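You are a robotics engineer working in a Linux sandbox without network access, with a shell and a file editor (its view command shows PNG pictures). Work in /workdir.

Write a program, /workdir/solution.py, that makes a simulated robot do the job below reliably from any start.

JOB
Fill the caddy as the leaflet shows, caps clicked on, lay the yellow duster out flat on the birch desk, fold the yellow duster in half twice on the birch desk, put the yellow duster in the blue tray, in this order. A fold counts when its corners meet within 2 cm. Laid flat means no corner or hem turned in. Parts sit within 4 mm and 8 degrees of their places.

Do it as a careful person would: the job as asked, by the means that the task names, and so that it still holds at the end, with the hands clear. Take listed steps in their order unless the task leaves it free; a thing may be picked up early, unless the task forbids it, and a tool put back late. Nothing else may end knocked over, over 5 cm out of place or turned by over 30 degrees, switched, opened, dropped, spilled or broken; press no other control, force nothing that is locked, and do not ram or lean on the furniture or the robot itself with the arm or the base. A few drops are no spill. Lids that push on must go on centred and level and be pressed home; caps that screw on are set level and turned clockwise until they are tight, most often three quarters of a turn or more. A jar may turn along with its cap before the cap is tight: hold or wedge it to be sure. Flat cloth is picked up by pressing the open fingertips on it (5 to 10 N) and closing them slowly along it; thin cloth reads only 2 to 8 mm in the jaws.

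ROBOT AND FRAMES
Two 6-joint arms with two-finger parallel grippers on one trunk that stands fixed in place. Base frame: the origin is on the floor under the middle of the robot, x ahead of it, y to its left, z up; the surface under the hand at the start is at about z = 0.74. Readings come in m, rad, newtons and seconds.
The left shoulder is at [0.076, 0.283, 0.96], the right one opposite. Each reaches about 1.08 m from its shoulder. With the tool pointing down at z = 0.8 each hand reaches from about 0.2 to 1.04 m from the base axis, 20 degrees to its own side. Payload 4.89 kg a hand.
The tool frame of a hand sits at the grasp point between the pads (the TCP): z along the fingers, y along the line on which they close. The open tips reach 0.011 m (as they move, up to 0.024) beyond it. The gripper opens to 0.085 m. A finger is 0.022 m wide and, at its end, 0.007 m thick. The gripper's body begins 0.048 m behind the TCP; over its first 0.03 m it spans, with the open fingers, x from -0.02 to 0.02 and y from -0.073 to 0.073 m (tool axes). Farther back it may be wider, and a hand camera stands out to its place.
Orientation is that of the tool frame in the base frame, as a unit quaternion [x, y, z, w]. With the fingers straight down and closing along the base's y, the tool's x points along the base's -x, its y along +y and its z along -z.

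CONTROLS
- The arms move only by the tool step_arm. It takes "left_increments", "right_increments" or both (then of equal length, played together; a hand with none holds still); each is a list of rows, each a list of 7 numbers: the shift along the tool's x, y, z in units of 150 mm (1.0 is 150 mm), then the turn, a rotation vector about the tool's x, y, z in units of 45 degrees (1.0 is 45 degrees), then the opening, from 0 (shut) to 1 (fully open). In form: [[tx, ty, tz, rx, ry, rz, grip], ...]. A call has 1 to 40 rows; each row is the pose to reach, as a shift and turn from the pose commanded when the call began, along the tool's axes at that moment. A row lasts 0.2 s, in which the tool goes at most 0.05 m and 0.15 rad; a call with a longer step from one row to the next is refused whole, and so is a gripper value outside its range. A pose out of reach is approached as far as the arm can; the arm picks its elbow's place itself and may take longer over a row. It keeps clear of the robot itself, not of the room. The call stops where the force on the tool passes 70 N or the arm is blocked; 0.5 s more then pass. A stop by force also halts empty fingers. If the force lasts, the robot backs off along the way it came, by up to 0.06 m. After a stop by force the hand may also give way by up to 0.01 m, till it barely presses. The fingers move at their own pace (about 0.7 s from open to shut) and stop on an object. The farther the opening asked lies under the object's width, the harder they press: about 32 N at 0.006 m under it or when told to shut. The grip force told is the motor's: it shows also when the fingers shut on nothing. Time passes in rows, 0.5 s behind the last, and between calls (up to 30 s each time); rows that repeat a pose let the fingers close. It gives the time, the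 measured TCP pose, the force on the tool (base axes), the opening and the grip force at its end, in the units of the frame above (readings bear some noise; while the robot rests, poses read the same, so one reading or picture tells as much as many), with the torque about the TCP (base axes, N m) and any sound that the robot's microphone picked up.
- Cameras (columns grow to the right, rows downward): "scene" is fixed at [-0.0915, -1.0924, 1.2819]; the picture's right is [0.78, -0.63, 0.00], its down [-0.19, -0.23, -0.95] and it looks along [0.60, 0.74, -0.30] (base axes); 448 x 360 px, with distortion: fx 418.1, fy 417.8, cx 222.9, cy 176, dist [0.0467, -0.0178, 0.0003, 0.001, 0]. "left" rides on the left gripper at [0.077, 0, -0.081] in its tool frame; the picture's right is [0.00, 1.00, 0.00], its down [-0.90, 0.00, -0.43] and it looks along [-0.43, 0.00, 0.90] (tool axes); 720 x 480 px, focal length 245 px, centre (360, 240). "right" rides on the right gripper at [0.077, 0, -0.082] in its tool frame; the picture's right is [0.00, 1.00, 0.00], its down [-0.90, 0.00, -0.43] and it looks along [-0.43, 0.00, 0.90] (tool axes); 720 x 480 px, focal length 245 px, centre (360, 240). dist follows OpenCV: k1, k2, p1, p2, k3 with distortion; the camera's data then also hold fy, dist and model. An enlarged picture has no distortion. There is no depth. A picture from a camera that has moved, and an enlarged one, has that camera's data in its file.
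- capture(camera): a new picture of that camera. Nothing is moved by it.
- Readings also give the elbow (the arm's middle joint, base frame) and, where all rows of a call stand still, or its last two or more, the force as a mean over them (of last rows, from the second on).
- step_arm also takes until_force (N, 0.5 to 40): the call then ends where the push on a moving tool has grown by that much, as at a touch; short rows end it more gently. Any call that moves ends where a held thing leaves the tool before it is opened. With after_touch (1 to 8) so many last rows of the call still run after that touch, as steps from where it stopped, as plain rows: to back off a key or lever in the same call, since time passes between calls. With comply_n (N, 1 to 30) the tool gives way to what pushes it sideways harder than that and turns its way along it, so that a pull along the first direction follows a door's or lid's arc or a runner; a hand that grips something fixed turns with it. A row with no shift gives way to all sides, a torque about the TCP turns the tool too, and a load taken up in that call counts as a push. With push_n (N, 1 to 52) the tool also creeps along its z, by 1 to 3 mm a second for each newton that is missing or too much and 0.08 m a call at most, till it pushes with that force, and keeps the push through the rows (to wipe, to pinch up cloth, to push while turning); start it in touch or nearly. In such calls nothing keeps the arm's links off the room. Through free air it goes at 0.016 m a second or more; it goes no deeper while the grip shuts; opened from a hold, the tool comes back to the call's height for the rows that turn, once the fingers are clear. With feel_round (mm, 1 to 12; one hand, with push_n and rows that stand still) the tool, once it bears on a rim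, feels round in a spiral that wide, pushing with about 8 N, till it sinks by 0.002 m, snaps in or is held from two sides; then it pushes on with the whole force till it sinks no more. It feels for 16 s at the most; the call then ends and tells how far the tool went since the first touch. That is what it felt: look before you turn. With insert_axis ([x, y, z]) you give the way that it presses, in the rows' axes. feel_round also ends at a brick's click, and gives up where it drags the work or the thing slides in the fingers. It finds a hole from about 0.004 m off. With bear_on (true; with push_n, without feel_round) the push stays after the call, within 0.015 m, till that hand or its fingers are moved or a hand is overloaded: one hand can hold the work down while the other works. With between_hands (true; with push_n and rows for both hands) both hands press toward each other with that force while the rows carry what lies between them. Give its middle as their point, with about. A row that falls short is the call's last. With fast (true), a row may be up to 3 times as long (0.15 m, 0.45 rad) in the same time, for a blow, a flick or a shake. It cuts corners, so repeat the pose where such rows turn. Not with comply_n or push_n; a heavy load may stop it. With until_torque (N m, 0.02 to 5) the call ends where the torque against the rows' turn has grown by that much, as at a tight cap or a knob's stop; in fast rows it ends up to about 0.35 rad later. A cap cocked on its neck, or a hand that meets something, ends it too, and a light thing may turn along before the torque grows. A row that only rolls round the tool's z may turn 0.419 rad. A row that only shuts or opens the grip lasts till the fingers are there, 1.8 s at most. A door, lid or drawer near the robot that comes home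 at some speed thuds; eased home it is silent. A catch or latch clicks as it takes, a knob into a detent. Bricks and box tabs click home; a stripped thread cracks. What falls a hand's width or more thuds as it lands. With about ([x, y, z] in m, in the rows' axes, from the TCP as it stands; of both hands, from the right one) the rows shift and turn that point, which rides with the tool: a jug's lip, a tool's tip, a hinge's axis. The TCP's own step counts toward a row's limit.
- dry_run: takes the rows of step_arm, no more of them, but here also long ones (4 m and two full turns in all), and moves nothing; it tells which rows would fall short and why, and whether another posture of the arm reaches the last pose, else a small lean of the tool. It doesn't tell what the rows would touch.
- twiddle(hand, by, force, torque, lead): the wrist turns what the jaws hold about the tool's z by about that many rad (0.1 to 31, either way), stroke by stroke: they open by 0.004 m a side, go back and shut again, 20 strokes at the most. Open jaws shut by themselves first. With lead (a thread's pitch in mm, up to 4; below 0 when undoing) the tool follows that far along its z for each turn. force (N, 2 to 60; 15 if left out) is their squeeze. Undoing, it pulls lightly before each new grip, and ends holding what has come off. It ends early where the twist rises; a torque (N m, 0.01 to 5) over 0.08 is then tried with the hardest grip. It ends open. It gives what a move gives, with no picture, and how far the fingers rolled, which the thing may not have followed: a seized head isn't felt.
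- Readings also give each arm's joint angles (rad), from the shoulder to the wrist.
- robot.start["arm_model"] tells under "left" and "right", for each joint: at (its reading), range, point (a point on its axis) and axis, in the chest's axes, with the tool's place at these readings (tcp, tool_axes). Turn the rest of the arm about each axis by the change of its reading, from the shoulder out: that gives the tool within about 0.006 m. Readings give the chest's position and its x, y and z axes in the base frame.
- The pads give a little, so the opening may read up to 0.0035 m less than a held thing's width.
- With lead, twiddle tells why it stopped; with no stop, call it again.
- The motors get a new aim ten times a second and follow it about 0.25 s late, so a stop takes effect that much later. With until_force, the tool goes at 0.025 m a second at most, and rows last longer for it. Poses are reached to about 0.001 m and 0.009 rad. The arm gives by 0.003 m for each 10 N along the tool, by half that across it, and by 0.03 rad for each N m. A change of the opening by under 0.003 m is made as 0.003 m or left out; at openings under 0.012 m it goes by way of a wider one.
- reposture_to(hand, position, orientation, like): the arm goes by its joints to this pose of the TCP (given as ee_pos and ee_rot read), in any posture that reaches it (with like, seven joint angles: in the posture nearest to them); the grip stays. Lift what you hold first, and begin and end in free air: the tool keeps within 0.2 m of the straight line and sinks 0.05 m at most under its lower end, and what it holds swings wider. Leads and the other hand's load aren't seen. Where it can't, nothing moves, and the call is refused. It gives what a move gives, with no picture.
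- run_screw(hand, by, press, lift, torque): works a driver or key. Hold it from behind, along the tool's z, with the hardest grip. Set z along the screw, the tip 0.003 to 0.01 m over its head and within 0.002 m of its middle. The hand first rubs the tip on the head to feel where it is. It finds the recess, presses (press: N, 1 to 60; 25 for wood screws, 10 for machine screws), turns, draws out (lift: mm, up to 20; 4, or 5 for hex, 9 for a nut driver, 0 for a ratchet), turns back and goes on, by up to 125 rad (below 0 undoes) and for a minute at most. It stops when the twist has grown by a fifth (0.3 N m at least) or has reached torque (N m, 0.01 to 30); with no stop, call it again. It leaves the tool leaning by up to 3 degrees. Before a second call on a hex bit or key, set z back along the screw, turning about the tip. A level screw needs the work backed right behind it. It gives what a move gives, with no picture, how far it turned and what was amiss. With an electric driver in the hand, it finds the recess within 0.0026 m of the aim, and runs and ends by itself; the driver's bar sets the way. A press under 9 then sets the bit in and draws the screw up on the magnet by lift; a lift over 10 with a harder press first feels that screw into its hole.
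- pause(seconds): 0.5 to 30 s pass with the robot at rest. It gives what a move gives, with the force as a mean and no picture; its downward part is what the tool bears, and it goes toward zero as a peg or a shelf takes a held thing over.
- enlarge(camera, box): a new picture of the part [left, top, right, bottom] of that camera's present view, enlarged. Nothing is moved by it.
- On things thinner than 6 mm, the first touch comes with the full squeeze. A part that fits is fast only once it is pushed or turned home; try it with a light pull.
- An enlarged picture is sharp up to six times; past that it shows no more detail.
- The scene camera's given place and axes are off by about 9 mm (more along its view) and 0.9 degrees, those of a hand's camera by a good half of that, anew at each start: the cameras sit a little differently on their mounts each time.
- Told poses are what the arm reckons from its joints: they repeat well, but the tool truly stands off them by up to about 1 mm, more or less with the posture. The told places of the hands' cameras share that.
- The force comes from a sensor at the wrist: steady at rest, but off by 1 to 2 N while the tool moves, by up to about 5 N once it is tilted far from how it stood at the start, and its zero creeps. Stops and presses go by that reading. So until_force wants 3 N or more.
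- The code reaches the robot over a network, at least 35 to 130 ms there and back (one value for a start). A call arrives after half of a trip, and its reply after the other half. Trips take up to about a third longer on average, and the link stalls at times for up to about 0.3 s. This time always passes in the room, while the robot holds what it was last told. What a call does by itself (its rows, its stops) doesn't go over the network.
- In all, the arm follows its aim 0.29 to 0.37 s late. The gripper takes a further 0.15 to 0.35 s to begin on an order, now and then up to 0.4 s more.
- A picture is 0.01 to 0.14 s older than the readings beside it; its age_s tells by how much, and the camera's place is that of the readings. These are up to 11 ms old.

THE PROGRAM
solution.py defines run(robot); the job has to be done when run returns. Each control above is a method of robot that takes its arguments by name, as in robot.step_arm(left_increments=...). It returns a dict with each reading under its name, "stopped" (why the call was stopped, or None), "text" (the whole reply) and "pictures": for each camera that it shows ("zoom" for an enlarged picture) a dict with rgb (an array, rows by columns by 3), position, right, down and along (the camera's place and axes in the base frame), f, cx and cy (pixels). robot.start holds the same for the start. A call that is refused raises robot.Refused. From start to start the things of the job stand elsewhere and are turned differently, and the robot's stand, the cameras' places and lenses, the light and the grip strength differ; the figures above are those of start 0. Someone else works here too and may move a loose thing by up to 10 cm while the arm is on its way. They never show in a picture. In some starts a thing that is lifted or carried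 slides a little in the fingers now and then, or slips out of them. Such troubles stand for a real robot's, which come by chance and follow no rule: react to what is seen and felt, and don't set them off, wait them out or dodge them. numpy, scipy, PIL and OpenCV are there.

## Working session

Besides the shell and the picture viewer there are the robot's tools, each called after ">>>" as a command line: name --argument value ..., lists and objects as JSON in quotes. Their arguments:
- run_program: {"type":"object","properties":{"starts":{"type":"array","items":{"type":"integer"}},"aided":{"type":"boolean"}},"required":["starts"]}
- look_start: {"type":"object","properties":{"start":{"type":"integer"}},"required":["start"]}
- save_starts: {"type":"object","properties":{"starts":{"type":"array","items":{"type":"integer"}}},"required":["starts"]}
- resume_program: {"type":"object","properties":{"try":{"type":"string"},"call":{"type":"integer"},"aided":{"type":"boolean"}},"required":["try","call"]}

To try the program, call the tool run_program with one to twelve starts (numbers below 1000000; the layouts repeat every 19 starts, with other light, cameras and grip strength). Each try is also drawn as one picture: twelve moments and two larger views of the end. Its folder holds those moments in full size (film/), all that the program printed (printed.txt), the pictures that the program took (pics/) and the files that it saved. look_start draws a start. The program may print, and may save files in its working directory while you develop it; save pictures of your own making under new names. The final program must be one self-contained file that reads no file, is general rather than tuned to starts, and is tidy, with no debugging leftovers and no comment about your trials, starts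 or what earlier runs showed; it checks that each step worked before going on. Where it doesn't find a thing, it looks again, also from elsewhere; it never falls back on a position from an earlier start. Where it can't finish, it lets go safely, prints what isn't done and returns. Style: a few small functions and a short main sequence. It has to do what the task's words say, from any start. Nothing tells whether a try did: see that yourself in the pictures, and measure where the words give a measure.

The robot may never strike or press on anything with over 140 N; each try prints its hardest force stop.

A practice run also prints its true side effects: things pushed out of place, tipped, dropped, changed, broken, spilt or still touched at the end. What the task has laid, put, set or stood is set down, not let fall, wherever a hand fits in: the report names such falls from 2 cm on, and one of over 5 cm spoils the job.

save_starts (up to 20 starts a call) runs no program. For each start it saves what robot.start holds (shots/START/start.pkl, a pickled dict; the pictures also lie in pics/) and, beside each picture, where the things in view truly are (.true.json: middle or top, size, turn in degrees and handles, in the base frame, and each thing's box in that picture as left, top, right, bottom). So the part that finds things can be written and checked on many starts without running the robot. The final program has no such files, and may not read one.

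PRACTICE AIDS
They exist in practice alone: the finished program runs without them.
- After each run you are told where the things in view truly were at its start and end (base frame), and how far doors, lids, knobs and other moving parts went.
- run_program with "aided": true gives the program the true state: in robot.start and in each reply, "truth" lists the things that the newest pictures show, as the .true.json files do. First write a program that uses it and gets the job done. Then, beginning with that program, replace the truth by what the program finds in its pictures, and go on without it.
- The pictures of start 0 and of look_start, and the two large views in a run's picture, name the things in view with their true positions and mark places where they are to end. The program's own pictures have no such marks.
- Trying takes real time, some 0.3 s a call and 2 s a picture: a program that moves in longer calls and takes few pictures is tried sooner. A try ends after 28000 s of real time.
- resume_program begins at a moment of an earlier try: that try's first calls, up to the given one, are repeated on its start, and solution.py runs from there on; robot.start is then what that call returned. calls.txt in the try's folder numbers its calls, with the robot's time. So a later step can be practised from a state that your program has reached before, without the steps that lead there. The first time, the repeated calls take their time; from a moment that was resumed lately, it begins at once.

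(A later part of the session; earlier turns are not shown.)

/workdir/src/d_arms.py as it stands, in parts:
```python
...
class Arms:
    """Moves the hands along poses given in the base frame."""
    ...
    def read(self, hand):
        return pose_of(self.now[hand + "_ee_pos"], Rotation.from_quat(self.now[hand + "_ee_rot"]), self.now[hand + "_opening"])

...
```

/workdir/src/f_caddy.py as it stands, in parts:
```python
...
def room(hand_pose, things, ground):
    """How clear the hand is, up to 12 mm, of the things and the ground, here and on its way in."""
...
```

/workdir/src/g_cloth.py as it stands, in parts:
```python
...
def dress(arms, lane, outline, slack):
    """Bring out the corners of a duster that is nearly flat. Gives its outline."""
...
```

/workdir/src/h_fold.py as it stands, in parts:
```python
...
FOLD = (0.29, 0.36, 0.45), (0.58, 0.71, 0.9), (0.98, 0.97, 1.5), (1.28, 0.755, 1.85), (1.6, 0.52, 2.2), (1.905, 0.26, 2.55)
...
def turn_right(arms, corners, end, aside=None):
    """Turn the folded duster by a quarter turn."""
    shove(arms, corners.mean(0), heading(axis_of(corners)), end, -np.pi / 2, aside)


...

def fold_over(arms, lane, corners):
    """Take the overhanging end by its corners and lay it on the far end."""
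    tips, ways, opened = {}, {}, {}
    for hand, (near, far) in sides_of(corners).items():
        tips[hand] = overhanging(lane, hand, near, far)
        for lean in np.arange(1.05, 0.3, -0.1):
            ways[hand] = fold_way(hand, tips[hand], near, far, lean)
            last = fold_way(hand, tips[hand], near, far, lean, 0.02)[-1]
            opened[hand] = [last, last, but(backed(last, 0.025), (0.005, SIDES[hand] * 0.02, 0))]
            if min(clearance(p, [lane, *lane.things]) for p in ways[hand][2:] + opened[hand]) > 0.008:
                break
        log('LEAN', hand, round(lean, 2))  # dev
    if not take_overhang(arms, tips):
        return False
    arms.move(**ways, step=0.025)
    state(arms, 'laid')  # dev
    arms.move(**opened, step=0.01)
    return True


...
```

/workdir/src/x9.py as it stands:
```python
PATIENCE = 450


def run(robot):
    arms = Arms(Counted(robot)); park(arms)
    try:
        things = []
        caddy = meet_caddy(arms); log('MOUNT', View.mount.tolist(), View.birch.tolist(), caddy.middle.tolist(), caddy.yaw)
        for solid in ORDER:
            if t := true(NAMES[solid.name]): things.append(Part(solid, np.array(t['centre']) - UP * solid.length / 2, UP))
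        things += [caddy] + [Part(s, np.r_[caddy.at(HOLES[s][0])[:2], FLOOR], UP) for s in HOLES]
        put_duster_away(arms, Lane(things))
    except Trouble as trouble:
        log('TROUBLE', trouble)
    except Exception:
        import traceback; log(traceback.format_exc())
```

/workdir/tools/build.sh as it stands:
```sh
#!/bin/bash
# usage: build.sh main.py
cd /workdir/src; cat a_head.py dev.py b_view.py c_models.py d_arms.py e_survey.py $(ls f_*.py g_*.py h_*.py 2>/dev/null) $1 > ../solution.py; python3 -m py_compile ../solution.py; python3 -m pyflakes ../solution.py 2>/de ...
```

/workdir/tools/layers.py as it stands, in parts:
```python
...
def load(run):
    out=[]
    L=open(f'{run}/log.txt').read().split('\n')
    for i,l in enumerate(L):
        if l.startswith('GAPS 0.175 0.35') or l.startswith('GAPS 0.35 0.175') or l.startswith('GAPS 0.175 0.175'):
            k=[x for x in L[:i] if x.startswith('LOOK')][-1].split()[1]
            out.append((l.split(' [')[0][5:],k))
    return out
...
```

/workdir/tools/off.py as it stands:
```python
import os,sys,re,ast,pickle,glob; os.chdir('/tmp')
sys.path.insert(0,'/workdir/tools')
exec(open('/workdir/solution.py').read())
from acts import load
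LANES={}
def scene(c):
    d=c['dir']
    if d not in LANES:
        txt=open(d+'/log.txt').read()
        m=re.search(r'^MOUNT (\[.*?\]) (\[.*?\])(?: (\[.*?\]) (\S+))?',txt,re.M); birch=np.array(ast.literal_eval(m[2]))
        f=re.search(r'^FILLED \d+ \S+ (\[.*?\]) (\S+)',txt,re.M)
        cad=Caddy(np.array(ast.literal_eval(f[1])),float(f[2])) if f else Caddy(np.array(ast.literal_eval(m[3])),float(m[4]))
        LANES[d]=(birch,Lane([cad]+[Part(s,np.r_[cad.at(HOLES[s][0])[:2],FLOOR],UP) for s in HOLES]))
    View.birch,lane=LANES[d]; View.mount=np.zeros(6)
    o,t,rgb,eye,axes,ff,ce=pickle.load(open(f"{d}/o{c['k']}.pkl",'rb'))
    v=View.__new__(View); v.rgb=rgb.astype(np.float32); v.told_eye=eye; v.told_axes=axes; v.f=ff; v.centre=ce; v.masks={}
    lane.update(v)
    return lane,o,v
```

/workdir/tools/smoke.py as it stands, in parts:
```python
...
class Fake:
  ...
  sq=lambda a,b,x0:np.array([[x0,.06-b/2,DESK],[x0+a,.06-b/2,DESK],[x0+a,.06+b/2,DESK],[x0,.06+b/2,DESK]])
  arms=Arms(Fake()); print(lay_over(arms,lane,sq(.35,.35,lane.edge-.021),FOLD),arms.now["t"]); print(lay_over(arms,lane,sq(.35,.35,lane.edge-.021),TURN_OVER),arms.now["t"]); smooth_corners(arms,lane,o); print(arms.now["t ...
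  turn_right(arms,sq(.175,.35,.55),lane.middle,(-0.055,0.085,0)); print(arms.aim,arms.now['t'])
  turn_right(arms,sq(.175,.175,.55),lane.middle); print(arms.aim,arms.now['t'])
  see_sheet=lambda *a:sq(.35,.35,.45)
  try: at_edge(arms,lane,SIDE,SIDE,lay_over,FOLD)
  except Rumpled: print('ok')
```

```bash
cd /workdir && python3 - <<'E'
s=open('tools/smoke.py').read()
i=s.index('  arms=Arms(Fake()); print(lay_over'); j=s.index('  turn_right(arms,sq(.175,.35')
s=s[:i]+'''  arms=Arms(Fake()); print(fold_over(arms,lane,sq(.35,.35,lane.edge-.021)),arms.now["t"])
  def log(*a): print(*a)
  side_look=lambda *a:None
  import pickle
  for f in ('041_start19/o0','041_start19/o8','041_start19/o11','041_start19/o21'):
    o=pickle.load(open(f'/workdir/runs/{f}.pkl','rb'))[0]; see_cloth=lambda a,l:o
    lane.room[:]=1; lane.things=[]; arms=Arms(Fake()); dress(arms,lane,o,0.009); print('t',arms.now['t'])
'''+s[j:].replace('lay_over,FOLD','fold_over')
open('tools/smoke.py','w').write(s)
E
timeout 500 python3 tools/smoke.py 038 2>&1 | grep -v ^sheet | tail -40; bash tools/build.sh x9.py
```

```text
  #0 t=100.39999999999996 re=1 r n=9 aim=[0.512, -0.05, 0.751, 0.0, 0.0, 0.0, 0.085] d=[0.0, -0.0, 0.0] F=[0, 0, 0] op=0.085 gf=0 [''] 
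  #0 t=102.49999999999996 re=1 l n=8 aim=[0.439, 0.17, 0.751, 0.0, 0.0, 0.0, 0.085] d=[0.0, 0.0, 0.0] F=[0, 0, 0] op=0.085 gf=0 [''] 
  #0 t=102.49999999999996 re=1 r n=8 aim=[0.439, -0.05, 0.751, 0.0, 0.0, 0.0, 0.085] d=[0.0, 0.0, 0.0] F=[0, 0, 0] op=0.085 gf=0 [''] 
EDGE [0.073, 0.073] -0.0 0.0 0.0
  #0 t=103.79999999999995 re=1 l n=4 aim=[0.512, 0.17, 0.89, 0.0, 0.0, 0.0, 0.085] d=[0.0, 0.0, 0.0] F=[0, 0, 0] op=0.085 gf=0 [''] 
  #0 t=103.79999999999995 re=1 r n=4 aim=[0.512, -0.05, 0.89, 0.0, 0.0, 0.0, 0.085] d=[0.0, -0.0, 0.0] F=[0, 0, 0] op=0.085 gf=0 [''] 
  #0 t=105.09999999999995 re=1 l n=4 aim=[0.512, 0.17, 0.795, 0.0, 0.0, 0.0, 0.085] d=[0.0, 0.0, 0.0] F=[0, 0, 0] op=0.085 gf=0 [''] 
  #0 t=105.09999999999995 re=1 r n=4 aim=[0.512, -0.05, 0.795, 0.0, 0.0, 0.0, 0.085] d=[0.0, -0.0, 0.0] F=[0, 0, 0] op=0.085 gf=0 [''] 
  #0 t=107.39999999999995 re=1 l n=9 aim=[0.512, 0.17, 0.751, 0.0, 0.0, 0.0, 0.085] d=[0.0, 0.0, 0.0] F=[0, 0, 0] op=0.085 gf=0 [''] 
  #0 t=107.39999999999995 re=1 r n=9 aim=[0.512, -0.05, 0.751, 0.0, 0.0, 0.0, 0.085] d=[0.0, -0.0, 0.0] F=[0, 0, 0] op=0.085 gf=0 [''] 
  #0 t=109.49999999999994 re=1 l n=8 aim=[0.439, 0.17, 0.751, 0.0, 0.0, 0.0, 0.085] d=[0.0, 0.0, 0.0] F=[0, 0, 0] op=0.085 gf=0 [''] 
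  #0 t=109.49999999999994 re=1 r n=8 aim=[0.439, -0.05, 0.751, 0.0, 0.0, 0.0, 0.085] d=[0.0, 0.0, 0.0] F=[0, 0, 0] op=0.085 gf=0 [''] 
EDGE [0.073, 0.073] -0.0 0.0 0.0
  #0 t=110.79999999999994 re=1 l n=4 aim=[0.512, 0.17, 0.89, 0.0, 0.0, 0.0, 0.085] d=[0.0, 0.0, 0.0] F=[0, 0, 0] op=0.085 gf=0 [''] 
  #0 t=110.79999999999994 re=1 r n=4 aim=[0.512, -0.05, 0.89, 0.0, 0.0, 0.0, 0.085] d=[0.0, -0.0, 0.0] F=[0, 0, 0] op=0.085 gf=0 [''] 
  #0 t=112.09999999999994 re=1 l n=4 aim=[0.512, 0.17, 0.795, 0.0, 0.0, 0.0, 0.085] d=[0.0, 0.0, 0.0] F=[0, 0, 0] op=0.085 gf=0 [''] 
  #0 t=112.09999999999994 re=1 r n=4 aim=[0.512, -0.05, 0.795, 0.0, 0.0, 0.0, 0.085] d=[0.0, -0.0, 0.0] F=[0, 0, 0] op=0.085 gf=0 [''] 
  #0 t=114.39999999999993 re=1 l n=9 aim=[0.512, 0.17, 0.751, 0.0, 0.0, 0.0, 0.085] d=[0.0, 0.0, 0.0] F=[0, 0, 0] op=0.085 gf=0 [''] 
  #0 t=114.39999999999993 re=1 r n=9 aim=[0.512, -0.05, 0.751, 0.0, 0.0, 0.0, 0.085] d=[0.0, -0.0, 0.0] F=[0, 0, 0] op=0.085 gf=0 [''] 
  #0 t=116.49999999999993 re=1 l n=8 aim=[0.439, 0.17, 0.751, 0.0, 0.0, 0.0, 0.085] d=[0.0, 0.0, 0.0] F=[0, 0, 0] op=0.085 gf=0 [''] 
  #0 t=116.49999999999993 re=1 r n=8 aim=[0.439, -0.05, 0.751, 0.0, 0.0, 0.0, 0.085] d=[0.0, 0.0, 0.0] F=[0, 0, 0] op=0.085 gf=0 [''] 
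EDGE [0.073, 0.073] -0.0 0.0 0.0
  #0 t=117.79999999999993 re=1 l n=4 aim=[0.512, 0.17, 0.89, 0.0, 0.0, 0.0, 0.085] d=[0.0, 0.0, 0.0] F=[0, 0, 0] op=0.085 gf=0 [''] 
  #0 t=117.79999999999993 re=1 r n=4 aim=[0.512, -0.05, 0.89, 0.0, 0.0, 0.0, 0.085] d=[0.0, -0.0, 0.0] F=[0, 0, 0] op=0.085 gf=0 [''] 
  #0 t=119.09999999999992 re=1 l n=4 aim=[0.512, 0.17, 0.795, 0.0, 0.0, 0.0, 0.085] d=[0.0, 0.0, 0.0] F=[0, 0, 0] op=0.085 gf=0 [''] 
  #0 t=119.09999999999992 re=1 r n=4 aim=[0.512, -0.05, 0.795, 0.0, 0.0, 0.0, 0.085] d=[0.0, -0.0, 0.0] F=[0, 0, 0] op=0.085 gf=0 [''] 
  #0 t=121.39999999999992 re=1 l n=9 aim=[0.512, 0.17, 0.751, 0.0, 0.0, 0.0, 0.085] d=[0.0, 0.0, 0.0] F=[0, 0, 0] op=0.085 gf=0 [''] 
  #0 t=121.39999999999992 re=1 r n=9 aim=[0.512, -0.05, 0.751, 0.0, 0.0, 0.0, 0.085] d=[0.0, -0.0, 0.0] F=[0, 0, 0] op=0.085 gf=0 [''] 
  #0 t=123.49999999999991 re=1 l n=8 aim=[0.439, 0.17, 0.751, 0.0, 0.0, 0.0, 0.085] d=[0.0, 0.0, 0.0] F=[0, 0, 0] op=0.085 gf=0 [''] 
  #0 t=123.49999999999991 re=1 r n=8 aim=[0.439, -0.05, 0.751, 0.0, 0.0, 0.0, 0.085] d=[0.0, 0.0, 0.0] F=[0, 0, 0] op=0.085 gf=0 [''] 
EDGE [0.073, 0.073] -0.0 0.0 0.0
  #0 t=124.79999999999991 re=1 l n=4 aim=[0.512, 0.17, 0.89, 0.0, 0.0, 0.0, 0.085] d=[0.0, 0.0, 0.0] F=[0, 0, 0] op=0.085 gf=0 [''] 
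  #0 t=124.79999999999991 re=1 r n=4 aim=[0.512, -0.05, 0.89, 0.0, 0.0, 0.0, 0.085] d=[0.0, -0.0, 0.0] F=[0, 0, 0] op=0.085 gf=0 [''] 
  #0 t=126.09999999999991 re=1 l n=4 aim=[0.512, 0.17, 0.795, 0.0, 0.0, 0.0, 0.085] d=[0.0, 0.0, 0.0] F=[0, 0, 0] op=0.085 gf=0 [''] 
  #0 t=126.09999999999991 re=1 r n=4 aim=[0.512, -0.05, 0.795, 0.0, 0.0, 0.0, 0.085] d=[0.0, -0.0, 0.0] F=[0, 0, 0] op=0.085 gf=0 [''] 
  #0 t=128.39999999999992 re=1 l n=9 aim=[0.512, 0.17, 0.751, 0.0, 0.0, 0.0, 0.085] d=[0.0, 0.0, 0.0] F=[0, 0, 0] op=0.085 gf=0 [''] 
  #0 t=128.39999999999992 re=1 r n=9 aim=[0.512, -0.05, 0.751, 0.0, 0.0, 0.0, 0.085] d=[0.0, -0.0, 0.0] F=[0, 0, 0] op=0.085 gf=0 [''] 
  #0 t=130.49999999999991 re=1 l n=8 aim=[0.439, 0.17, 0.751, 0.0, 0.0, 0.0, 0.085] d=[0.0, 0.0, 0.0] F=[0, 0, 0] op=0.085 gf=0 [''] 
  #0 t=130.49999999999991 re=1 r n=8 aim=[0.439, -0.05, 0.751, 0.0, 0.0, 0.0, 0.085] d=[0.0, 0.0, 0.0] F=[0, 0, 0] op=0.085 gf=0 [''] 
ok
```

```bash
cd /workdir && bash tools/build.sh z_main.py; timeout 500 python3 tools/smoke.py 038 2>&1 | grep -v ^sheet > /tmp/sm.txt; grep -E "^(BRUSHED|SCRAPE|t |True|False|Counter|Trace)" /tmp/sm.txt; n=$(grep -n BRUSHED /tmp/sm.txt | head -1 | cut -d: -f1); sed -n "$((n-3)),$((n+42))p" /tmp/sm.txt | cut -c1-100; bash tools/build.sh x9.py
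```

```text
Counter({('side',): 5, ('part',): 3, ('trail',): 2, ('any',): 1})
True 19.900000000000002
BRUSHED left [0.787, 0.321, 0.74] 0.031
SCRAPE [-0.706, -0.708, 0.0] [np.float64(0.001), np.float64(0.006), np.float64(0.005), np.float64(0.031)]
SCRAPE [-0.706, -0.708, 0.0] [np.float64(0.001), np.float64(0.006), np.float64(0.005), np.float64(0.031)]
t 64.89999999999999
t 0
BRUSHED left [0.418, 0.308, 0.74] 0.022
BRUSHED right [0.777, -0.04, 0.74] 0.017
SCRAPE [0.718, -0.696, 0.0] [np.float64(0.022), np.float64(0.007), np.float64(0.017), np.float64(0.002)]
SCRAPE [0.718, -0.696, 0.0] [np.float64(0.022), np.float64(0.007), np.float64(0.017), np.float64(0.002)]
t 52.89999999999999
BRUSHED left [0.465, 0.302, 0.74] 0.009
BRUSHED right [0.487, -0.057, 0.74] 0.017
BRUSHED right [0.838, -0.035, 0.74] 0.009
SCRAPE [0.653, 0.758, 0.0] [np.float64(0.009), np.float64(0.017), np.float64(0.009), np.float64(0.008)]
SCRAPE [0.653, 0.758, 0.0] [np.float64(0.009), np.float64(0.017), np.float64(0.009), np.float64(0.008)]
t 61.29999999999999
True 19.900000000000002
  #0 t=2.5 re=1 l n=10 aim=[0.726, 0.259, 0.785, 0.0, 0.0, -0.783, 0.012] d=[0.0, 0.0, 0.0] F=[0, 0,
  #0 t=8.0 re=1 l n=25 aim=[0.793, 0.326, 0.768, 0.0, 0.0, -0.783, 0.012] d=[0.0, 0.0, 0.0] F=[0, 0,
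BRUSHED left [0.787, 0.321, 0.74] 0.031
  #0 t=9.1 re=1 l n=3 aim=[0.793, 0.326, 0.89, 0.0, 0.0, -0.783, 0.012] d=[0.0, 0.0, 0.0] F=[0, 0, 0
SCRAPE [-0.706, -0.708, 0.0] [np.float64(0.001), np.float64(0.006), np.float64(0.005), np.float64(0.
  #0 t=11.6 re=1 l n=10 aim=[0.678, 0.21, 0.89, 0.0, 0.0, -0.792, 0.085] d=[0.0, 0.0, 0.0] F=[0, 0, 
  #0 t=11.6 re=1 r n=10 aim=[0.536, 0.07, 0.89, 0.0, 0.0, -0.792, 0.085] d=[0.0, -0.0, 0.0] F=[0, 0,
  #0 t=12.9 re=1 l n=4 aim=[0.678, 0.21, 0.795, 0.0, 0.0, -0.792, 0.085] d=[0.0, 0.0, 0.0] F=[0, 0, 
  #0 t=12.9 re=1 r n=4 aim=[0.536, 0.07, 0.795, 0.0, 0.0, -0.792, 0.085] d=[0.0, 0.0, 0.0] F=[0, 0, 
  #0 t=15.2 re=1 l n=9 aim=[0.678, 0.21, 0.751, 0.0, 0.0, -0.792, 0.085] d=[0.0, 0.0, 0.0] F=[0, 0, 
  #0 t=15.2 re=1 r n=9 aim=[0.536, 0.07, 0.751, 0.0, 0.0, -0.792, 0.085] d=[0.0, 0.0, 0.0] F=[0, 0, 
  #0 t=20.3 re=1 l n=23 aim=[0.549, 0.14, 0.751, 0.0, 0.0, 0.792, 0.085] d=[0.0, 0.0, 0.0] F=[0, 0, 
  #0 t=20.3 re=1 r n=23 aim=[0.691, -0.0, 0.751, 0.0, 0.0, 0.792, 0.085] d=[0.0, -0.0, 0.0] F=[0, 0,
  #0 t=22.0 re=1 l n=6 aim=[0.512, 0.251, 0.89, 0.0, 0.0, -0.012, 0.085] d=[0.0, 0.0, 0.0] F=[0, 0, 
  #0 t=22.0 re=1 r n=6 aim=[0.509, 0.031, 0.89, 0.0, 0.0, -0.012, 0.085] d=[0.0, -0.0, 0.0] F=[0, 0,
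  #0 t=23.3 re=1 l n=4 aim=[0.512, 0.251, 0.795, 0.0, 0.0, -0.012, 0.085] d=[0.0, 0.0, 0.0] F=[0, 0,
  #0 t=23.3 re=1 r n=4 aim=[0.509, 0.031, 0.795, 0.0, 0.0, -0.012, 0.085] d=[0.0, -0.0, 0.0] F=[0, 0
  #0 t=25.6 re=1 l n=9 aim=[0.512, 0.251, 0.751, 0.0, 0.0, -0.012, 0.085] d=[0.0, 0.0, 0.0] F=[0, 0,
  #0 t=25.6 re=1 r n=9 aim=[0.509, 0.031, 0.751, 0.0, 0.0, -0.012, 0.085] d=[0.0, -0.0, 0.0] F=[0, 0
  #0 t=28.3 re=1 l n=11 aim=[0.43, 0.18, 0.751, 0.0, 0.0, 0.0, 0.085] d=[0.0, -0.0, 0.0] F=[0, 0, 0]
  #0 t=28.3 re=1 r n=11 aim=[0.43, -0.04, 0.751, 0.0, 0.0, 0.0, 0.085] d=[0.0, -0.0, 0.0] F=[0, 0, 0
  #0 t=29.8 re=1 l n=5 aim=[0.43, 0.18, 0.89, 0.0, 0.0, 0.0, 0.085] d=[0.0, -0.0, 0.0] F=[0, 0, 0] o
  #0 t=29.8 re=1 r n=5 aim=[0.43, -0.04, 0.89, 0.0, 0.0, 0.0, 0.085] d=[0.0, -0.0, 0.0] F=[0, 0, 0] 
  #0 t=31.3 re=1 l n=5 aim=[0.63, 0.18, 0.89, 0.0, 0.0, 0.0, 0.085] d=[0.0, 0.0, 0.0] F=[0, 0, 0] op
  #0 t=31.3 re=1 r n=5 aim=[0.63, -0.04, 0.89, 0.0, 0.0, 0.0, 0.085] d=[0.0, 0.0, 0.0] F=[0, 0, 0] o
  #0 t=32.6 re=1 l n=4 aim=[0.63, 0.18, 0.795, 0.0, 0.0, 0.0, 0.085] d=[0.0, 0.0, 0.0] F=[0, 0, 0] o
  #0 t=32.6 re=1 r n=4 aim=[0.63, -0.04, 0.795, 0.0, 0.0, 0.0, 0.085] d=[0.0, 0.0, 0.0] F=[0, 0, 0] 
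  #0 t=34.9 re=1 l n=9 aim=[0.63, 0.18, 0.751, 0.0, 0.0, 0.0, 0.085] d=[0.0, 0.0, 0.0] F=[0, 0, 0] o
  #0 t=34.9 re=1 r n=9 aim=[0.63, -0.04, 0.751, 0.0, 0.0, 0.0, 0.085] d=[0.0, 0.0, 0.0] F=[0, 0, 0] 
  #0 t=37.4 re=1 l n=10 aim=[0.73, 0.18, 0.751, 0.0, 0.0, 0.0, 0.085] d=[0.0, 0.0, 0.0] F=[0, 0, 0] 
  #0 t=37.4 re=1 r n=10 aim=[0.73, -0.04, 0.751, 0.0, 0.0, 0.0, 0.085] d=[0.0, 0.0, 0.0] F=[0, 0, 0]
SCRAPE [-0.706, -0.708, 0.0] [np.float64(0.001), np.float64(0.006), np.float64(0.005), np.float64(0.
  #0 t=39.1 re=1 l n=6 aim=[0.678, 0.21, 0.89, 0.0, 0.0, -0.792, 0.085] d=[0.0, 0.0, 0.0] F=[0, 0, 0
  #0 t=39.1 re=1 r n=6 aim=[0.536, 0.07, 0.89, 0.0, 0.0, -0.792, 0.085] d=[0.0, -0.0, 0.0] F=[0, 0, 
  #0 t=40.4 re=1 l n=4 aim=[0.678, 0.21, 0.795, 0.0, 0.0, -0.792, 0.085] d=[0.0, 0.0, 0.0] F=[0, 0, 
  #0 t=40.4 re=1 r n=4 aim=[0.536, 0.07, 0.795, 0.0, 0.0, -0.792, 0.085] d=[0.0, -0.0, 0.0] F=[0, 0,
  #0 t=42.699999999999996 re=1 l n=9 aim=[0.678, 0.21, 0.751, 0.0, 0.0, -0.792, 0.085] d=[0.0, 0.0, 
  #0 t=42.699999999999996 re=1 r n=9 aim=[0.536, 0.07, 0.751, 0.0, 0.0, -0.792, 0.085] d=[0.0, 0.0, 
  #0 t=47.8 re=1 l n=23 aim=[0.549, 0.14, 0.751, 0.0, 0.0, 0.792, 0.085] d=[0.0, 0.0, 0.0] F=[0, 0, 
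  #0 t=47.8 re=1 r n=23 aim=[0.691, -0.0, 0.751, 0.0, 0.0, 0.792, 0.085] d=[0.0, 0.0, 0.0] F=[0, 0, 
  #0 t=49.5 re=1 l n=6 aim=[0.512, 0.251, 0.89, 0.0, 0.0, -0.012, 0.085] d=[0.0, 0.0, 0.0] F=[0, 0, 
  #0 t=49.5 re=1 r n=6 aim=[0.509, 0.031, 0.89, 0.0, 0.0, -0.012, 0.085] d=[0.0, -0.0, 0.0] F=[0, 0,
  #0 t=50.8 re=1 l n=4 aim=[0.512, 0.251, 0.795, 0.0, 0.0, -0.012, 0.085] d=[0.0, 0.0, 0.0] F=[0, 0,
  #0 t=50.8 re=1 r n=4 aim=[0.509, 0.031, 0.795, 0.0, 0.0, -0.012, 0.085] d=[0.0, -0.0, 0.0] F=[0, 0
  #0 t=53.099999999999994 re=1 l n=9 aim=[0.512, 0.251, 0.751, 0.0, 0.0, -0.012, 0.085] d=[0.0, 0.0,
```

>>> run_program --starts '[38,39,40,41,42,43,44,45,46,47,48,49]' --aided true

```text
start 38: the program ran to its end; ended at 335 s after 157 calls; force stops 0; side effects: none; picture: runs/042_start38/film.png
truly, at the start (base frame, m): cleaning caddy middle [0.747, 0.487, 0.757], turned -83.0 degrees; mister bottle middle [0.485, 0.463, 0.799], turned -169.0 degrees; swab tube middle [0.562, 0.533, 0.786], turned -172.0 degrees; dusting brush middle [0.597, 0.462, 0.802], turned -90.0 degrees; air blower middle [0.691, 0.528, 0.784], turned 111.0 degrees; mister cap middle [0.477, 0.529, 0.76], turned -55.0 degrees; tube cap middle [0.458, 0.399, 0.755], turned -103.0 degrees; yellow duster middle [0.721, 0.159, 0.758], its own corners [[0.677, 0.141, 0.741], [0.635, 0.211, 0.764], [0.811, 0.152, 0.744], [0.834, 0.077, 0.742]], 21% lying open; birch desk top [0.799, 0.137, 0.74], turned 90.0 degrees; blue tray top [0.586, -0.22, 0.744], turned -91.0 degrees; blue tray middle [0.586, -0.22, 0.754], turned -91.0 degrees; bottle board middle [0.549, 0.462, 0.754], turned -90.0 degrees; caddy leaflet middle [1.03, 0.411, 0.873], turned -88.0 degrees
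truly, at the end (base frame, m): cleaning caddy middle [0.747, 0.487, 0.757], turned -83.0 degrees; mister bottle middle [0.485, 0.463, 0.799], turned -169.0 degrees; swab tube middle [0.562, 0.533, 0.786], turned -172.0 degrees; dusting brush middle [0.597, 0.462, 0.802], turned -90.0 degrees; air blower middle [0.691, 0.528, 0.784], turned 111.0 degrees; mister cap middle [0.477, 0.529, 0.76], turned -55.0 degrees; tube cap middle [0.458, 0.399, 0.755], turned -103.0 degrees; yellow duster middle [0.594, -0.217, 0.748], its own corners [[0.671, -0.309, 0.749], [0.665, -0.314, 0.748], [0.664, -0.313, 0.745], [0.661, -0.305, 0.751]], 26% lying open; birch desk top [0.799, 0.137, 0.74], turned 90.0 degrees; blue tray top [0.586, -0.22, 0.744], turned -91.0 degrees

start 39: the program ran to its end; ended at 651 s after 287 calls; force stops 0; side effects: none; picture: runs/042_start39/film.png
truly, at the start (base frame, m): cleaning caddy middle [0.796, 0.475, 0.757], turned -72.0 degrees; mister bottle middle [0.634, 0.56, 0.799], turned 68.0 degrees; swab tube middle [0.689, 0.523, 0.786], turned -56.0 degrees; dusting brush middle [0.657, 0.469, 0.802], turned -92.0 degrees; air blower middle [0.537, 0.572, 0.805], turned -168.0 degrees; mister cap middle [0.675, 0.427, 0.76], turned -66.0 degrees; tube cap middle [0.573, 0.367, 0.756], turned -76.0 degrees; yellow duster middle [0.79, 0.14, 0.76], its own corners [[0.753, 0.118, 0.741], [0.69, 0.188, 0.755], [0.887, 0.141, 0.741], [0.888, 0.072, 0.741]], 24% lying open; blue tray top [0.68, -0.245, 0.744], turned -88.0 degrees; bottle board middle [0.609, 0.471, 0.754], turned -92.0 degrees; blue tray middle [0.68, -0.245, 0.754], turned -88.0 degrees
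truly, at the end (base frame, m): cleaning caddy middle [0.796, 0.475, 0.757], turned -72.0 degrees; mister bottle middle [0.634, 0.56, 0.799], turned 68.0 degrees; swab tube middle [0.689, 0.523, 0.786], turned -56.0 degrees; dusting brush middle [0.657, 0.469, 0.802], turned -92.0 degrees; air blower middle [0.537, 0.572, 0.805], turned -168.0 degrees; mister cap middle [0.675, 0.427, 0.76], turned -66.0 degrees; tube cap middle [0.573, 0.367, 0.756], turned -76.0 degrees; yellow duster middle [0.684, -0.246, 0.748], its own corners [[0.769, -0.332, 0.752], [0.77, -0.325, 0.753], [0.767, -0.322, 0.756], [0.77, -0.333, 0.747]], 26% lying open; birch desk top [0.849, 0.137, 0.74], turned 90.0 degrees; blue tray top [0.68, -0.245, 0.744], turned -88.0 degrees

start 40: the program ran to its end; ended at 485 s after 213 calls; force stops 0; side effects: none; picture: runs/042_start40/film.png
truly, at the start (base frame, m): cleaning caddy middle [0.714, 0.375, 0.757], turned -91.0 degrees; mister bottle middle [0.553, 0.541, 0.759], turned 3.0 degrees; swab tube middle [0.559, 0.375, 0.786], turned -78.0 degrees; dusting brush middle [0.597, 0.362, 0.802], turned -90.0 degrees; air blower middle [0.505, 0.296, 0.805], turned -90.0 degrees; mister cap middle [0.488, 0.411, 0.76], turned -157.0 degrees; tube cap middle [0.468, 0.359, 0.757], turned -62.0 degrees; yellow duster middle [0.645, 0.057, 0.758], its own corners [[0.603, -0.001, 0.741], [0.56, 0.108, 0.757], [0.753, 0.064, 0.741], [0.728, -0.02, 0.741]], 21% lying open; birch desk top [0.799, 0.037, 0.74], turned 90.0 degrees; blue tray top [0.658, -0.371, 0.744], turned -119.0 degrees; bottle board middle [0.549, 0.362, 0.754], turned -90.0 degrees; blue tray middle [0.658, -0.371, 0.754], turned -119.0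 degrees
truly, at the end (base frame, m): cleaning caddy middle [0.714, 0.375, 0.757], turned -91.0 degrees; mister bottle middle [0.553, 0.541, 0.759], turned 3.0 degrees; swab tube middle [0.559, 0.375, 0.786], turned -78.0 degrees; dusting brush middle [0.597, 0.362, 0.802], turned -90.0 degrees; air blower middle [0.505, 0.296, 0.805], turned -90.0 degrees; mister cap middle [0.488, 0.411, 0.76], turned -157.0 degrees; tube cap middle [0.468, 0.359, 0.757], turned -62.0 degrees; yellow duster middle [0.658, -0.377, 0.748], its own corners [[0.697, -0.488, 0.747], [0.692, -0.492, 0.747], [0.694, -0.494, 0.745], [0.689, -0.484, 0.752]], 26% lying open; birch desk top [0.799, 0.037, 0.74], turned 90.0 degrees; blue tray top [0.658, -0.371, 0.744], turned -119.0 degrees

start 41: the program ran to its end; ended at 386 s after 169 calls; force stops 0; side effects: none; picture: runs/042_start41/film.png
truly, at the start (base frame, m): cleaning caddy middle [0.741, 0.479, 0.757], turned -107.0 degrees; mister bottle middle [0.449, 0.586, 0.759], turned 180.0 degrees; swab tube middle [0.597, 0.491, 0.786], turned 134.0 degrees; dusting brush middle [0.592, 0.41, 0.802], turned -91.0 degrees; air blower middle [0.462, 0.315, 0.805], turned 16.0 degrees; mister cap middle [0.52, 0.437, 0.76], turned 81.0 degrees; tube cap middle [0.467, 0.408, 0.757], turned -17.0 degrees; yellow duster middle [0.657, 0.102, 0.759], its own corners [[0.612, 0.067, 0.741], [0.572, 0.148, 0.774], [0.739, 0.082, 0.741], [0.706, 0.006, 0.747]], 22% lying open; birch desk top [0.799, 0.087, 0.74], turned 90.0 degrees; blue tray top [0.652, -0.296, 0.744], turned -69.0 degrees; bottle board middle [0.544, 0.411, 0.754], turned -91.0 degrees; blue tray middle [0.652, -0.296, 0.754], turned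 -69.0 degrees
truly, at the end (base frame, m): cleaning caddy middle [0.741, 0.479, 0.757], turned -107.0 degrees; mister bottle middle [0.449, 0.586, 0.759], turned 180.0 degrees; swab tube middle [0.597, 0.491, 0.786], turned 134.0 degrees; dusting brush middle [0.592, 0.41, 0.802], turned -91.0 degrees; air blower middle [0.458, 0.315, 0.805], turned 16.0 degrees; mister cap middle [0.52, 0.437, 0.76], turned 81.0 degrees; tube cap middle [0.467, 0.408, 0.757], turned -17.0 degrees; yellow duster middle [0.651, -0.297, 0.748], its own corners [[0.759, -0.349, 0.752], [0.757, -0.353, 0.746], [0.756, -0.351, 0.75], [0.758, -0.347, 0.751]], 26% lying open; birch desk top [0.799, 0.087, 0.74], turned 90.0 degrees; blue tray top [0.652, -0.296, 0.744], turned -69.0 degrees

start 42: the program ran to its end; ended at 431 s after 202 calls; force stops 0; side effects: none; picture: runs/042_start42/film.png
truly, at the start (base frame, m): cleaning caddy middle [0.754, 0.46, 0.757], turned -87.0 degrees; mister bottle middle [0.583, 0.513, 0.799], turned -31.0 degrees; swab tube middle [0.525, 0.44, 0.786], turned 86.0 degrees; dusting brush middle [0.596, 0.413, 0.802], turned -93.0 degrees; air blower middle [0.502, 0.327, 0.805], turned 85.0 degrees; mister cap middle [0.451, 0.425, 0.757], turned 98.0 degrees; tube cap middle [0.511, 0.524, 0.755], turned 24.0 degrees; yellow duster middle [0.727, 0.098, 0.76], its own corners [[0.671, 0.087, 0.741], [0.625, 0.163, 0.754], [0.813, 0.073, 0.742], [0.78, 0.009, 0.744]], 23% lying open; birch desk top [0.799, 0.087, 0.74], turned 90.0 degrees; blue tray top [0.598, -0.281, 0.744], turned -97.0 degrees; bottle board middle [0.548, 0.416, 0.754], turned -93.0 degrees; blue tray middle [0.598, -0.281, 0.754], turned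 -97.0 degrees
truly, at the end (base frame, m): cleaning caddy middle [0.754, 0.46, 0.757], turned -87.0 degrees; mister bottle middle [0.583, 0.513, 0.799], turned -31.0 degrees; swab tube middle [0.525, 0.44, 0.786], turned 86.0 degrees; dusting brush middle [0.596, 0.413, 0.802], turned -93.0 degrees; air blower middle [0.502, 0.327, 0.805], turned 85.0 degrees; mister cap middle [0.451, 0.425, 0.757], turned 98.0 degrees; tube cap middle [0.511, 0.524, 0.755], turned 24.0 degrees; yellow duster middle [0.604, -0.281, 0.748], its own corners [[0.671, -0.381, 0.751], [0.674, -0.374, 0.754], [0.672, -0.375, 0.755], [0.667, -0.385, 0.745]], 26% lying open; birch desk top [0.799, 0.087, 0.74], turned 90.0 degrees; blue tray top [0.598, -0.281, 0.744], turned -97.0 degrees

start 43: the program ran to its end; ended at 530 s after 238 calls; force stops 0; side effects: none; picture: runs/042_start43/film.png
truly, at the start (base frame, m): cleaning caddy middle [0.731, 0.457, 0.757], turned -76.0 degrees; mister bottle middle [0.69, 0.359, 0.773], turned 84.0 degrees; swab tube middle [0.543, 0.493, 0.786], turned 141.0 degrees; dusting brush middle [0.591, 0.415, 0.802], turned -90.0 degrees; air blower middle [0.56, 0.24, 0.763], turned -173.0 degrees; mister cap middle [0.452, 0.513, 0.757], turned -88.0 degrees; tube cap middle [0.484, 0.444, 0.757], turned 83.0 degrees; yellow duster middle [0.704, 0.097, 0.758], its own corners [[0.645, 0.079, 0.743], [0.601, 0.154, 0.75], [0.784, 0.168, 0.741], [0.769, 0.007, 0.742]], 25% lying open; birch desk top [0.799, 0.087, 0.74], turned 90.0 degrees; blue tray top [0.563, -0.268, 0.744], turned -97.0 degrees; bottle board middle [0.543, 0.414, 0.754], turned -90.0 degrees; blue tray middle [0.563, -0.268, 0.754], turned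 -97.0 degrees
truly, at the end (base frame, m): cleaning caddy middle [0.731, 0.457, 0.757], turned -76.0 degrees; mister bottle middle [0.69, 0.359, 0.773], turned 84.0 degrees; swab tube middle [0.543, 0.493, 0.786], turned 141.0 degrees; dusting brush middle [0.591, 0.415, 0.802], turned -90.0 degrees; air blower middle [0.55, 0.288, 0.763], turned 101.0 degrees; mister cap middle [0.452, 0.513, 0.757], turned -88.0 degrees; tube cap middle [0.484, 0.444, 0.757], turned 83.0 degrees; yellow duster middle [0.563, -0.274, 0.748], its own corners [[0.476, -0.351, 0.75], [0.463, -0.344, 0.748], [0.464, -0.346, 0.747], [0.475, -0.344, 0.75]], 27% lying open; birch desk top [0.799, 0.087, 0.74], turned 90.0 degrees; blue tray top [0.562, -0.269, 0.744], turned -96.0 degrees

start 44: the program ran to its end; ended at 476 s after 205 calls; force stops 0; side effects: duster is still touched; picture: runs/042_start44/film.png
truly, at the start (base frame, m): cleaning caddy middle [0.758, 0.46, 0.757], turned 112.0 degrees; mister bottle middle [0.703, 0.37, 0.759], turned 88.0 degrees; swab tube middle [0.553, 0.512, 0.754], turned -173.0 degrees; dusting brush middle [0.597, 0.362, 0.802], turned -90.0 degrees; air blower middle [0.474, 0.311, 0.805], turned -14.0 degrees; mister cap middle [0.53, 0.446, 0.76], turned -17.0 degrees; tube cap middle [0.481, 0.375, 0.757], turned -70.0 degrees; yellow duster middle [0.724, 0.045, 0.76], its own corners [[0.675, 0.017, 0.741], [0.638, 0.107, 0.756], [0.791, 0.02, 0.741], [0.815, -0.056, 0.741]], 22% lying open; blue tray top [0.559, -0.325, 0.744], turned -89.0 degrees; bottle board middle [0.549, 0.362, 0.754], turned -90.0 degrees; blue tray middle [0.559, -0.325, 0.754], turned -89.0 degrees
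truly, at the end (base frame, m): cleaning caddy middle [0.758, 0.46, 0.757], turned 112.0 degrees; mister bottle middle [0.703, 0.37, 0.759], turned 88.0 degrees; swab tube middle [0.553, 0.512, 0.754], turned -173.0 degrees; dusting brush middle [0.597, 0.362, 0.802], turned -90.0 degrees; air blower middle [0.474, 0.311, 0.805], turned -14.0 degrees; mister cap middle [0.53, 0.446, 0.76], turned -17.0 degrees; tube cap middle [0.481, 0.375, 0.757], turned -70.0 degrees; yellow duster middle [0.657, -0.008, 0.742], its own corners [[0.464, 0.151, 0.743], [0.511, -0.182, 0.761], [0.828, -0.161, 0.744], [0.808, 0.192, 0.74]], 93% lying open; birch desk top [0.799, 0.037, 0.74], turned 90.0 degrees; blue tray top [0.559, -0.325, 0.744], turned -89.0 degrees; caddy leaflet middle [1.052, 0.259, 0.873], turned -86.0 degrees; blue tray middle [0.559, -0.325, 0.754], turned -89.0 degrees; bottle board middle [0.549, 0.362, 0.754], turned -90.0 degrees

start 45: the program ran to its end; ended at 357 s after 165 calls; force stops 0; side effects: none; picture: runs/042_start45/film.png
truly, at the start (base frame, m): cleaning caddy middle [0.778, 0.483, 0.757], turned 82.0 degrees; mister bottle middle [0.633, 0.352, 0.799], turned -88.0 degrees; swab tube middle [0.588, 0.4, 0.786], turned -148.0 degrees; dusting brush middle [0.631, 0.418, 0.802], turned -88.0 degrees; air blower middle [0.508, 0.354, 0.805], turned 151.0 degrees; mister cap middle [0.603, 0.48, 0.76], turned -17.0 degrees; tube cap middle [0.528, 0.459, 0.757], turned -33.0 degrees; yellow duster middle [0.747, 0.082, 0.762], its own corners [[0.686, 0.077, 0.754], [0.657, 0.131, 0.747], [0.818, 0.032, 0.758], [0.862, -0.002, 0.742]], 20% lying open; birch desk top [0.849, 0.087, 0.74], turned 90.0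 degrees; blue tray top [0.677, -0.312, 0.744], turned -98.0 degrees; bottle board middle [0.583, 0.416, 0.754], turned -88.0 degrees; blue tray middle [0.677, -0.312, 0.754], turned -98.0 degrees
truly, at the end (base frame, m): cleaning caddy middle [0.778, 0.483, 0.757], turned 82.0 degrees; mister bottle middle [0.633, 0.352, 0.799], turned -88.0 degrees; swab tube middle [0.588, 0.4, 0.786], turned -148.0 degrees; dusting brush middle [0.631, 0.418, 0.802], turned -88.0 degrees; air blower middle [0.508, 0.353, 0.805], turned 151.0 degrees; mister cap middle [0.603, 0.48, 0.76], turned -17.0 degrees; tube cap middle [0.528, 0.459, 0.757], turned -33.0 degrees; yellow duster middle [0.68, -0.311, 0.748], its own corners [[0.741, -0.416, 0.747], [0.74, -0.418, 0.745], [0.747, -0.408, 0.751], [0.751, -0.404, 0.75]], 27% lying open; birch desk top [0.849, 0.087, 0.74], turned 90.0 degrees; blue tray top [0.677, -0.312, 0.744], turned -98.0 degrees

start 46: the program ran to its end; ended at 465 s after 205 calls; force stops 0; side effects: duster is still touched; picture: runs/042_start46/film.png
truly, at the start (base frame, m): cleaning caddy middle [0.741, 0.424, 0.757], turned -99.0 degrees; mister bottle middle [0.592, 0.502, 0.799], turned -19.0 degrees; swab tube middle [0.555, 0.403, 0.786], turned -135.0 degrees; dusting brush middle [0.597, 0.412, 0.802], turned -90.0 degrees; air blower middle [0.505, 0.346, 0.805], turned -90.0 degrees; mister cap middle [0.481, 0.536, 0.753], turned -14.0 degrees; tube cap middle [0.646, 0.419, 0.754], turned 15.0 degrees; yellow duster middle [0.71, 0.111, 0.757], its own corners [[0.661, 0.079, 0.741], [0.608, 0.144, 0.755], [0.796, 0.129, 0.741], [0.833, 0.045, 0.741]], 27% lying open; birch desk top [0.799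, 0.087, 0.74], turned 90.0 degrees; blue tray top [0.625, -0.309, 0.744], turned -80.0 degrees; bottle board middle [0.549, 0.412, 0.754], turned -90.0 degrees; blue tray middle [0.625, -0.309, 0.754], turned -80.0 degrees
truly, at the end (base frame, m): cleaning caddy middle [0.741, 0.424, 0.757], turned -99.0 degrees; mister bottle middle [0.592, 0.502, 0.799], turned -19.0 degrees; swab tube middle [0.555, 0.403, 0.786], turned -135.0 degrees; dusting brush middle [0.597, 0.412, 0.802], turned -90.0 degrees; air blower middle [0.505, 0.346, 0.805], turned -90.0 degrees; mister cap middle [0.481, 0.536, 0.753], turned -14.0 degrees; tube cap middle [0.646, 0.419, 0.754], turned 15.0 degrees; yellow duster middle [0.646, 0.084, 0.742], its own corners [[0.466, 0.258, 0.741], [0.822, 0.268, 0.741], [0.807, -0.085, 0.74], [0.526, -0.064, 0.741]], 99% lying open; birch desk top [0.799, 0.087, 0.74], turned 90.0 degrees; blue tray top [0.625, -0.309, 0.744], turned -80.0 degrees; caddy leaflet middle [0.995, 0.35, 0.873], turned -76.0 degrees; blue tray middle [0.625, -0.309, 0.754], turned -80.0 degrees; bottle board middle [0.549, 0.412, 0.754], turned -90.0 degrees; paper bundle middle [0.944, -0.339, 0.589], turned 90.0 degrees; paper rack middle [0.944, -0.273, 0.513], turned -90.0 degrees; paper bundle middle [0.944, -0.389, 0.589], turned 90.0 degrees

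start 47: the program ran to its end; ended at 487 s after 208 calls; force stops 0; side effects: duster is still touched; picture: runs/042_start47/film.png
truly, at the start (base frame, m): cleaning caddy middle [0.732, 0.553, 0.757], turned -86.0 degrees; mister bottle middle [0.551, 0.519, 0.799], turned -154.0 degrees; swab tube middle [0.494, 0.512, 0.786], turned -96.0 degrees; dusting brush middle [0.594, 0.47, 0.802], turned -87.0 degrees; air blower middle [0.498, 0.291, 0.763], turned -176.0 degrees; mister cap middle [0.457, 0.565, 0.757], turned -24.0 degrees; tube cap middle [0.542, 0.404, 0.757], turned -18.0 degrees; yellow duster middle [0.639, 0.152, 0.759], its own corners [[0.591, 0.136, 0.743], [0.539, 0.202, 0.741], [0.748, 0.132, 0.749], [0.713, 0.05, 0.741]], 21% lying open; birch desk top [0.799, 0.137, 0.74], turned 90.0 degrees; blue tray top [0.588, -0.255, 0.744], turned -68.0 degrees; bottle board middle [0.546, 0.467, 0.754], turned -87.0 degrees; blue tray middle [0.588, -0.255, 0.754], turned -68.0 degrees
truly, at the end (base frame, m): cleaning caddy middle [0.732, 0.553, 0.757], turned -86.0 degrees; mister bottle middle [0.551, 0.519, 0.799], turned -154.0 degrees; swab tube middle [0.494, 0.512, 0.786], turned -96.0 degrees; dusting brush middle [0.594, 0.47, 0.802], turned -87.0 degrees; air blower middle [0.554, 0.285, 0.763], turned -104.0 degrees; mister cap middle [0.457, 0.565, 0.757], turned -24.0 degrees; tube cap middle [0.542, 0.404, 0.757], turned -18.0 degrees; yellow duster middle [0.64, 0.091, 0.744], its own corners [[0.785, -0.067, 0.754], [0.796, 0.271, 0.74], [0.445, 0.24, 0.741], [0.529, -0.033, 0.742]], 82% lying open; birch desk top [0.799, 0.137, 0.74], turned 90.0 degrees; blue tray top [0.588, -0.255, 0.744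], turned -68.0 degrees; caddy leaflet middle [1.024, 0.376, 0.873], turned -82.0 degrees; blue tray middle [0.588, -0.255, 0.754], turned -68.0 degrees; release lever middle [0.806, -0.157, 0.489], turned -90.0 degrees; bottle board middle [0.546, 0.467, 0.754], turned -87.0 degrees; size tab middle [0.876, -0.178, 0.49], turned -90.0 degrees; release lever middle [0.806, -0.203, 0.489], turned -90.0 degrees

start 48: the program ran to its end; ended at 389 s after 179 calls; force stops 0; side effects: none; picture: runs/042_start48/film.png
truly, at the start (base frame, m): cleaning caddy middle [0.795, 0.317, 0.757], turned -61.0 degrees; mister bottle middle [0.647, 0.246, 0.799], turned -90.0 degrees; swab tube middle [0.627, 0.35, 0.786], turned -4.0 degrees; dusting brush middle [0.647, 0.312, 0.802], turned -90.0 degrees; air blower middle [0.53, 0.251, 0.805], turned 28.0 degrees; mister cap middle [0.605, 0.398, 0.76], turned 3.0 degrees; tube cap middle [0.518, 0.413, 0.755], turned -18.0 degrees; yellow duster middle [0.685, -0.008, 0.758], its own corners [[0.647, -0.038, 0.742], [0.593, 0.042, 0.766], [0.789, 0.004, 0.741], [0.77, -0.096, 0.741]], 23% lying open; birch desk top [0.849, -0.013, 0.74], turned 90.0 degrees; blue tray top [0.624, -0.38, 0.744], turned -88.0 degrees; blue tray middle [0.624, -0.38, 0.754], turned -88.0 degrees; bottle board middle [0.599, 0.312, 0.754], turned -90.0 degrees
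truly, at the end (base frame, m): cleaning caddy middle [0.795, 0.317, 0.757], turned -61.0 degrees; mister bottle middle [0.647, 0.246, 0.799], turned -90.0 degrees; swab tube middle [0.627, 0.35, 0.786], turned -4.0 degrees; dusting brush middle [0.647, 0.312, 0.802], turned -90.0 degrees; air blower middle [0.53, 0.251, 0.805], turned 28.0 degrees; mister cap middle [0.605, 0.398, 0.76], turned 3.0 degrees; tube cap middle [0.518, 0.413, 0.755], turned -18.0 degrees; yellow duster middle [0.623, -0.374, 0.748], its own corners [[0.709, -0.459, 0.748], [0.694, -0.44, 0.752], [0.704, -0.457, 0.758], [0.709, -0.463, 0.747]], 27% lying open; birch desk top [0.849, -0.013, 0.74], turned 90.0 degrees; blue tray top [0.624, -0.38, 0.744], turned -88.0 degrees

start 49: the program ran to its end; ended at 533 s after 242 calls; force stops 0; side effects: duster is still touched; picture: runs/042_start49/film.png
truly, at the start (base frame, m): cleaning caddy middle [0.734, 0.475, 0.757], turned -109.0 degrees; mister bottle middle [0.577, 0.399, 0.799], turned -86.0 degrees; swab tube middle [0.598, 0.542, 0.786], turned 33.0 degrees; dusting brush middle [0.573, 0.465, 0.802], turned -86.0 degrees; air blower middle [0.474, 0.386, 0.805], turned -53.0 degrees; mister cap middle [0.473, 0.524, 0.76], turned -86.0 degrees; tube cap middle [0.477, 0.458, 0.757], turned -86.0 degrees; yellow duster middle [0.726, 0.153, 0.759], its own corners [[0.697, 0.111, 0.741], [0.615, 0.175, 0.755], [0.832, 0.152, 0.743], [0.86, 0.092, 0.741]], 21% lying open; birch desk top [0.799, 0.137, 0.74], turned 90.0 degrees; blue tray top [0.598, -0.232, 0.744], turned -95.0 degrees; bottle board middle [0.525, 0.461, 0.754], turned -86.0 degrees; blue tray middle [0.598, -0.232, 0.754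], turned -95.0 degrees; caddy leaflet middle [1.042, 0.376, 0.873], turned -94.0 degrees
truly, at the end (base frame, m): cleaning caddy middle [0.734, 0.475, 0.757], turned -109.0 degrees; mister bottle middle [0.577, 0.399, 0.799], turned -86.0 degrees; swab tube middle [0.598, 0.542, 0.786], turned 33.0 degrees; dusting brush middle [0.573, 0.465, 0.802], turned -86.0 degrees; air blower middle [0.474, 0.386, 0.805], turned -53.0 degrees; mister cap middle [0.473, 0.524, 0.76], turned -86.0 degrees; tube cap middle [0.477, 0.458, 0.757], turned -86.0 degrees; yellow duster middle [0.642, 0.126, 0.741], its own corners [[0.462, 0.304, 0.741], [0.814, 0.301, 0.741], [0.815, -0.06, 0.741], [0.475, -0.043, 0.741]], 97% lying open; birch desk top [0.799, 0.137, 0.74], turned 90.0 degrees; blue tray top [0.598, -0.232, 0.744], turned -95.0 degrees; blue tray middle [0.598, -0.232, 0.754], turned -95.0 degrees; caddy leaflet middle [1.042, 0.376, 0.873], turned -94.0 degrees; bottle board middle [0.525, 0.461, 0.754], turned -86.0 degrees
```

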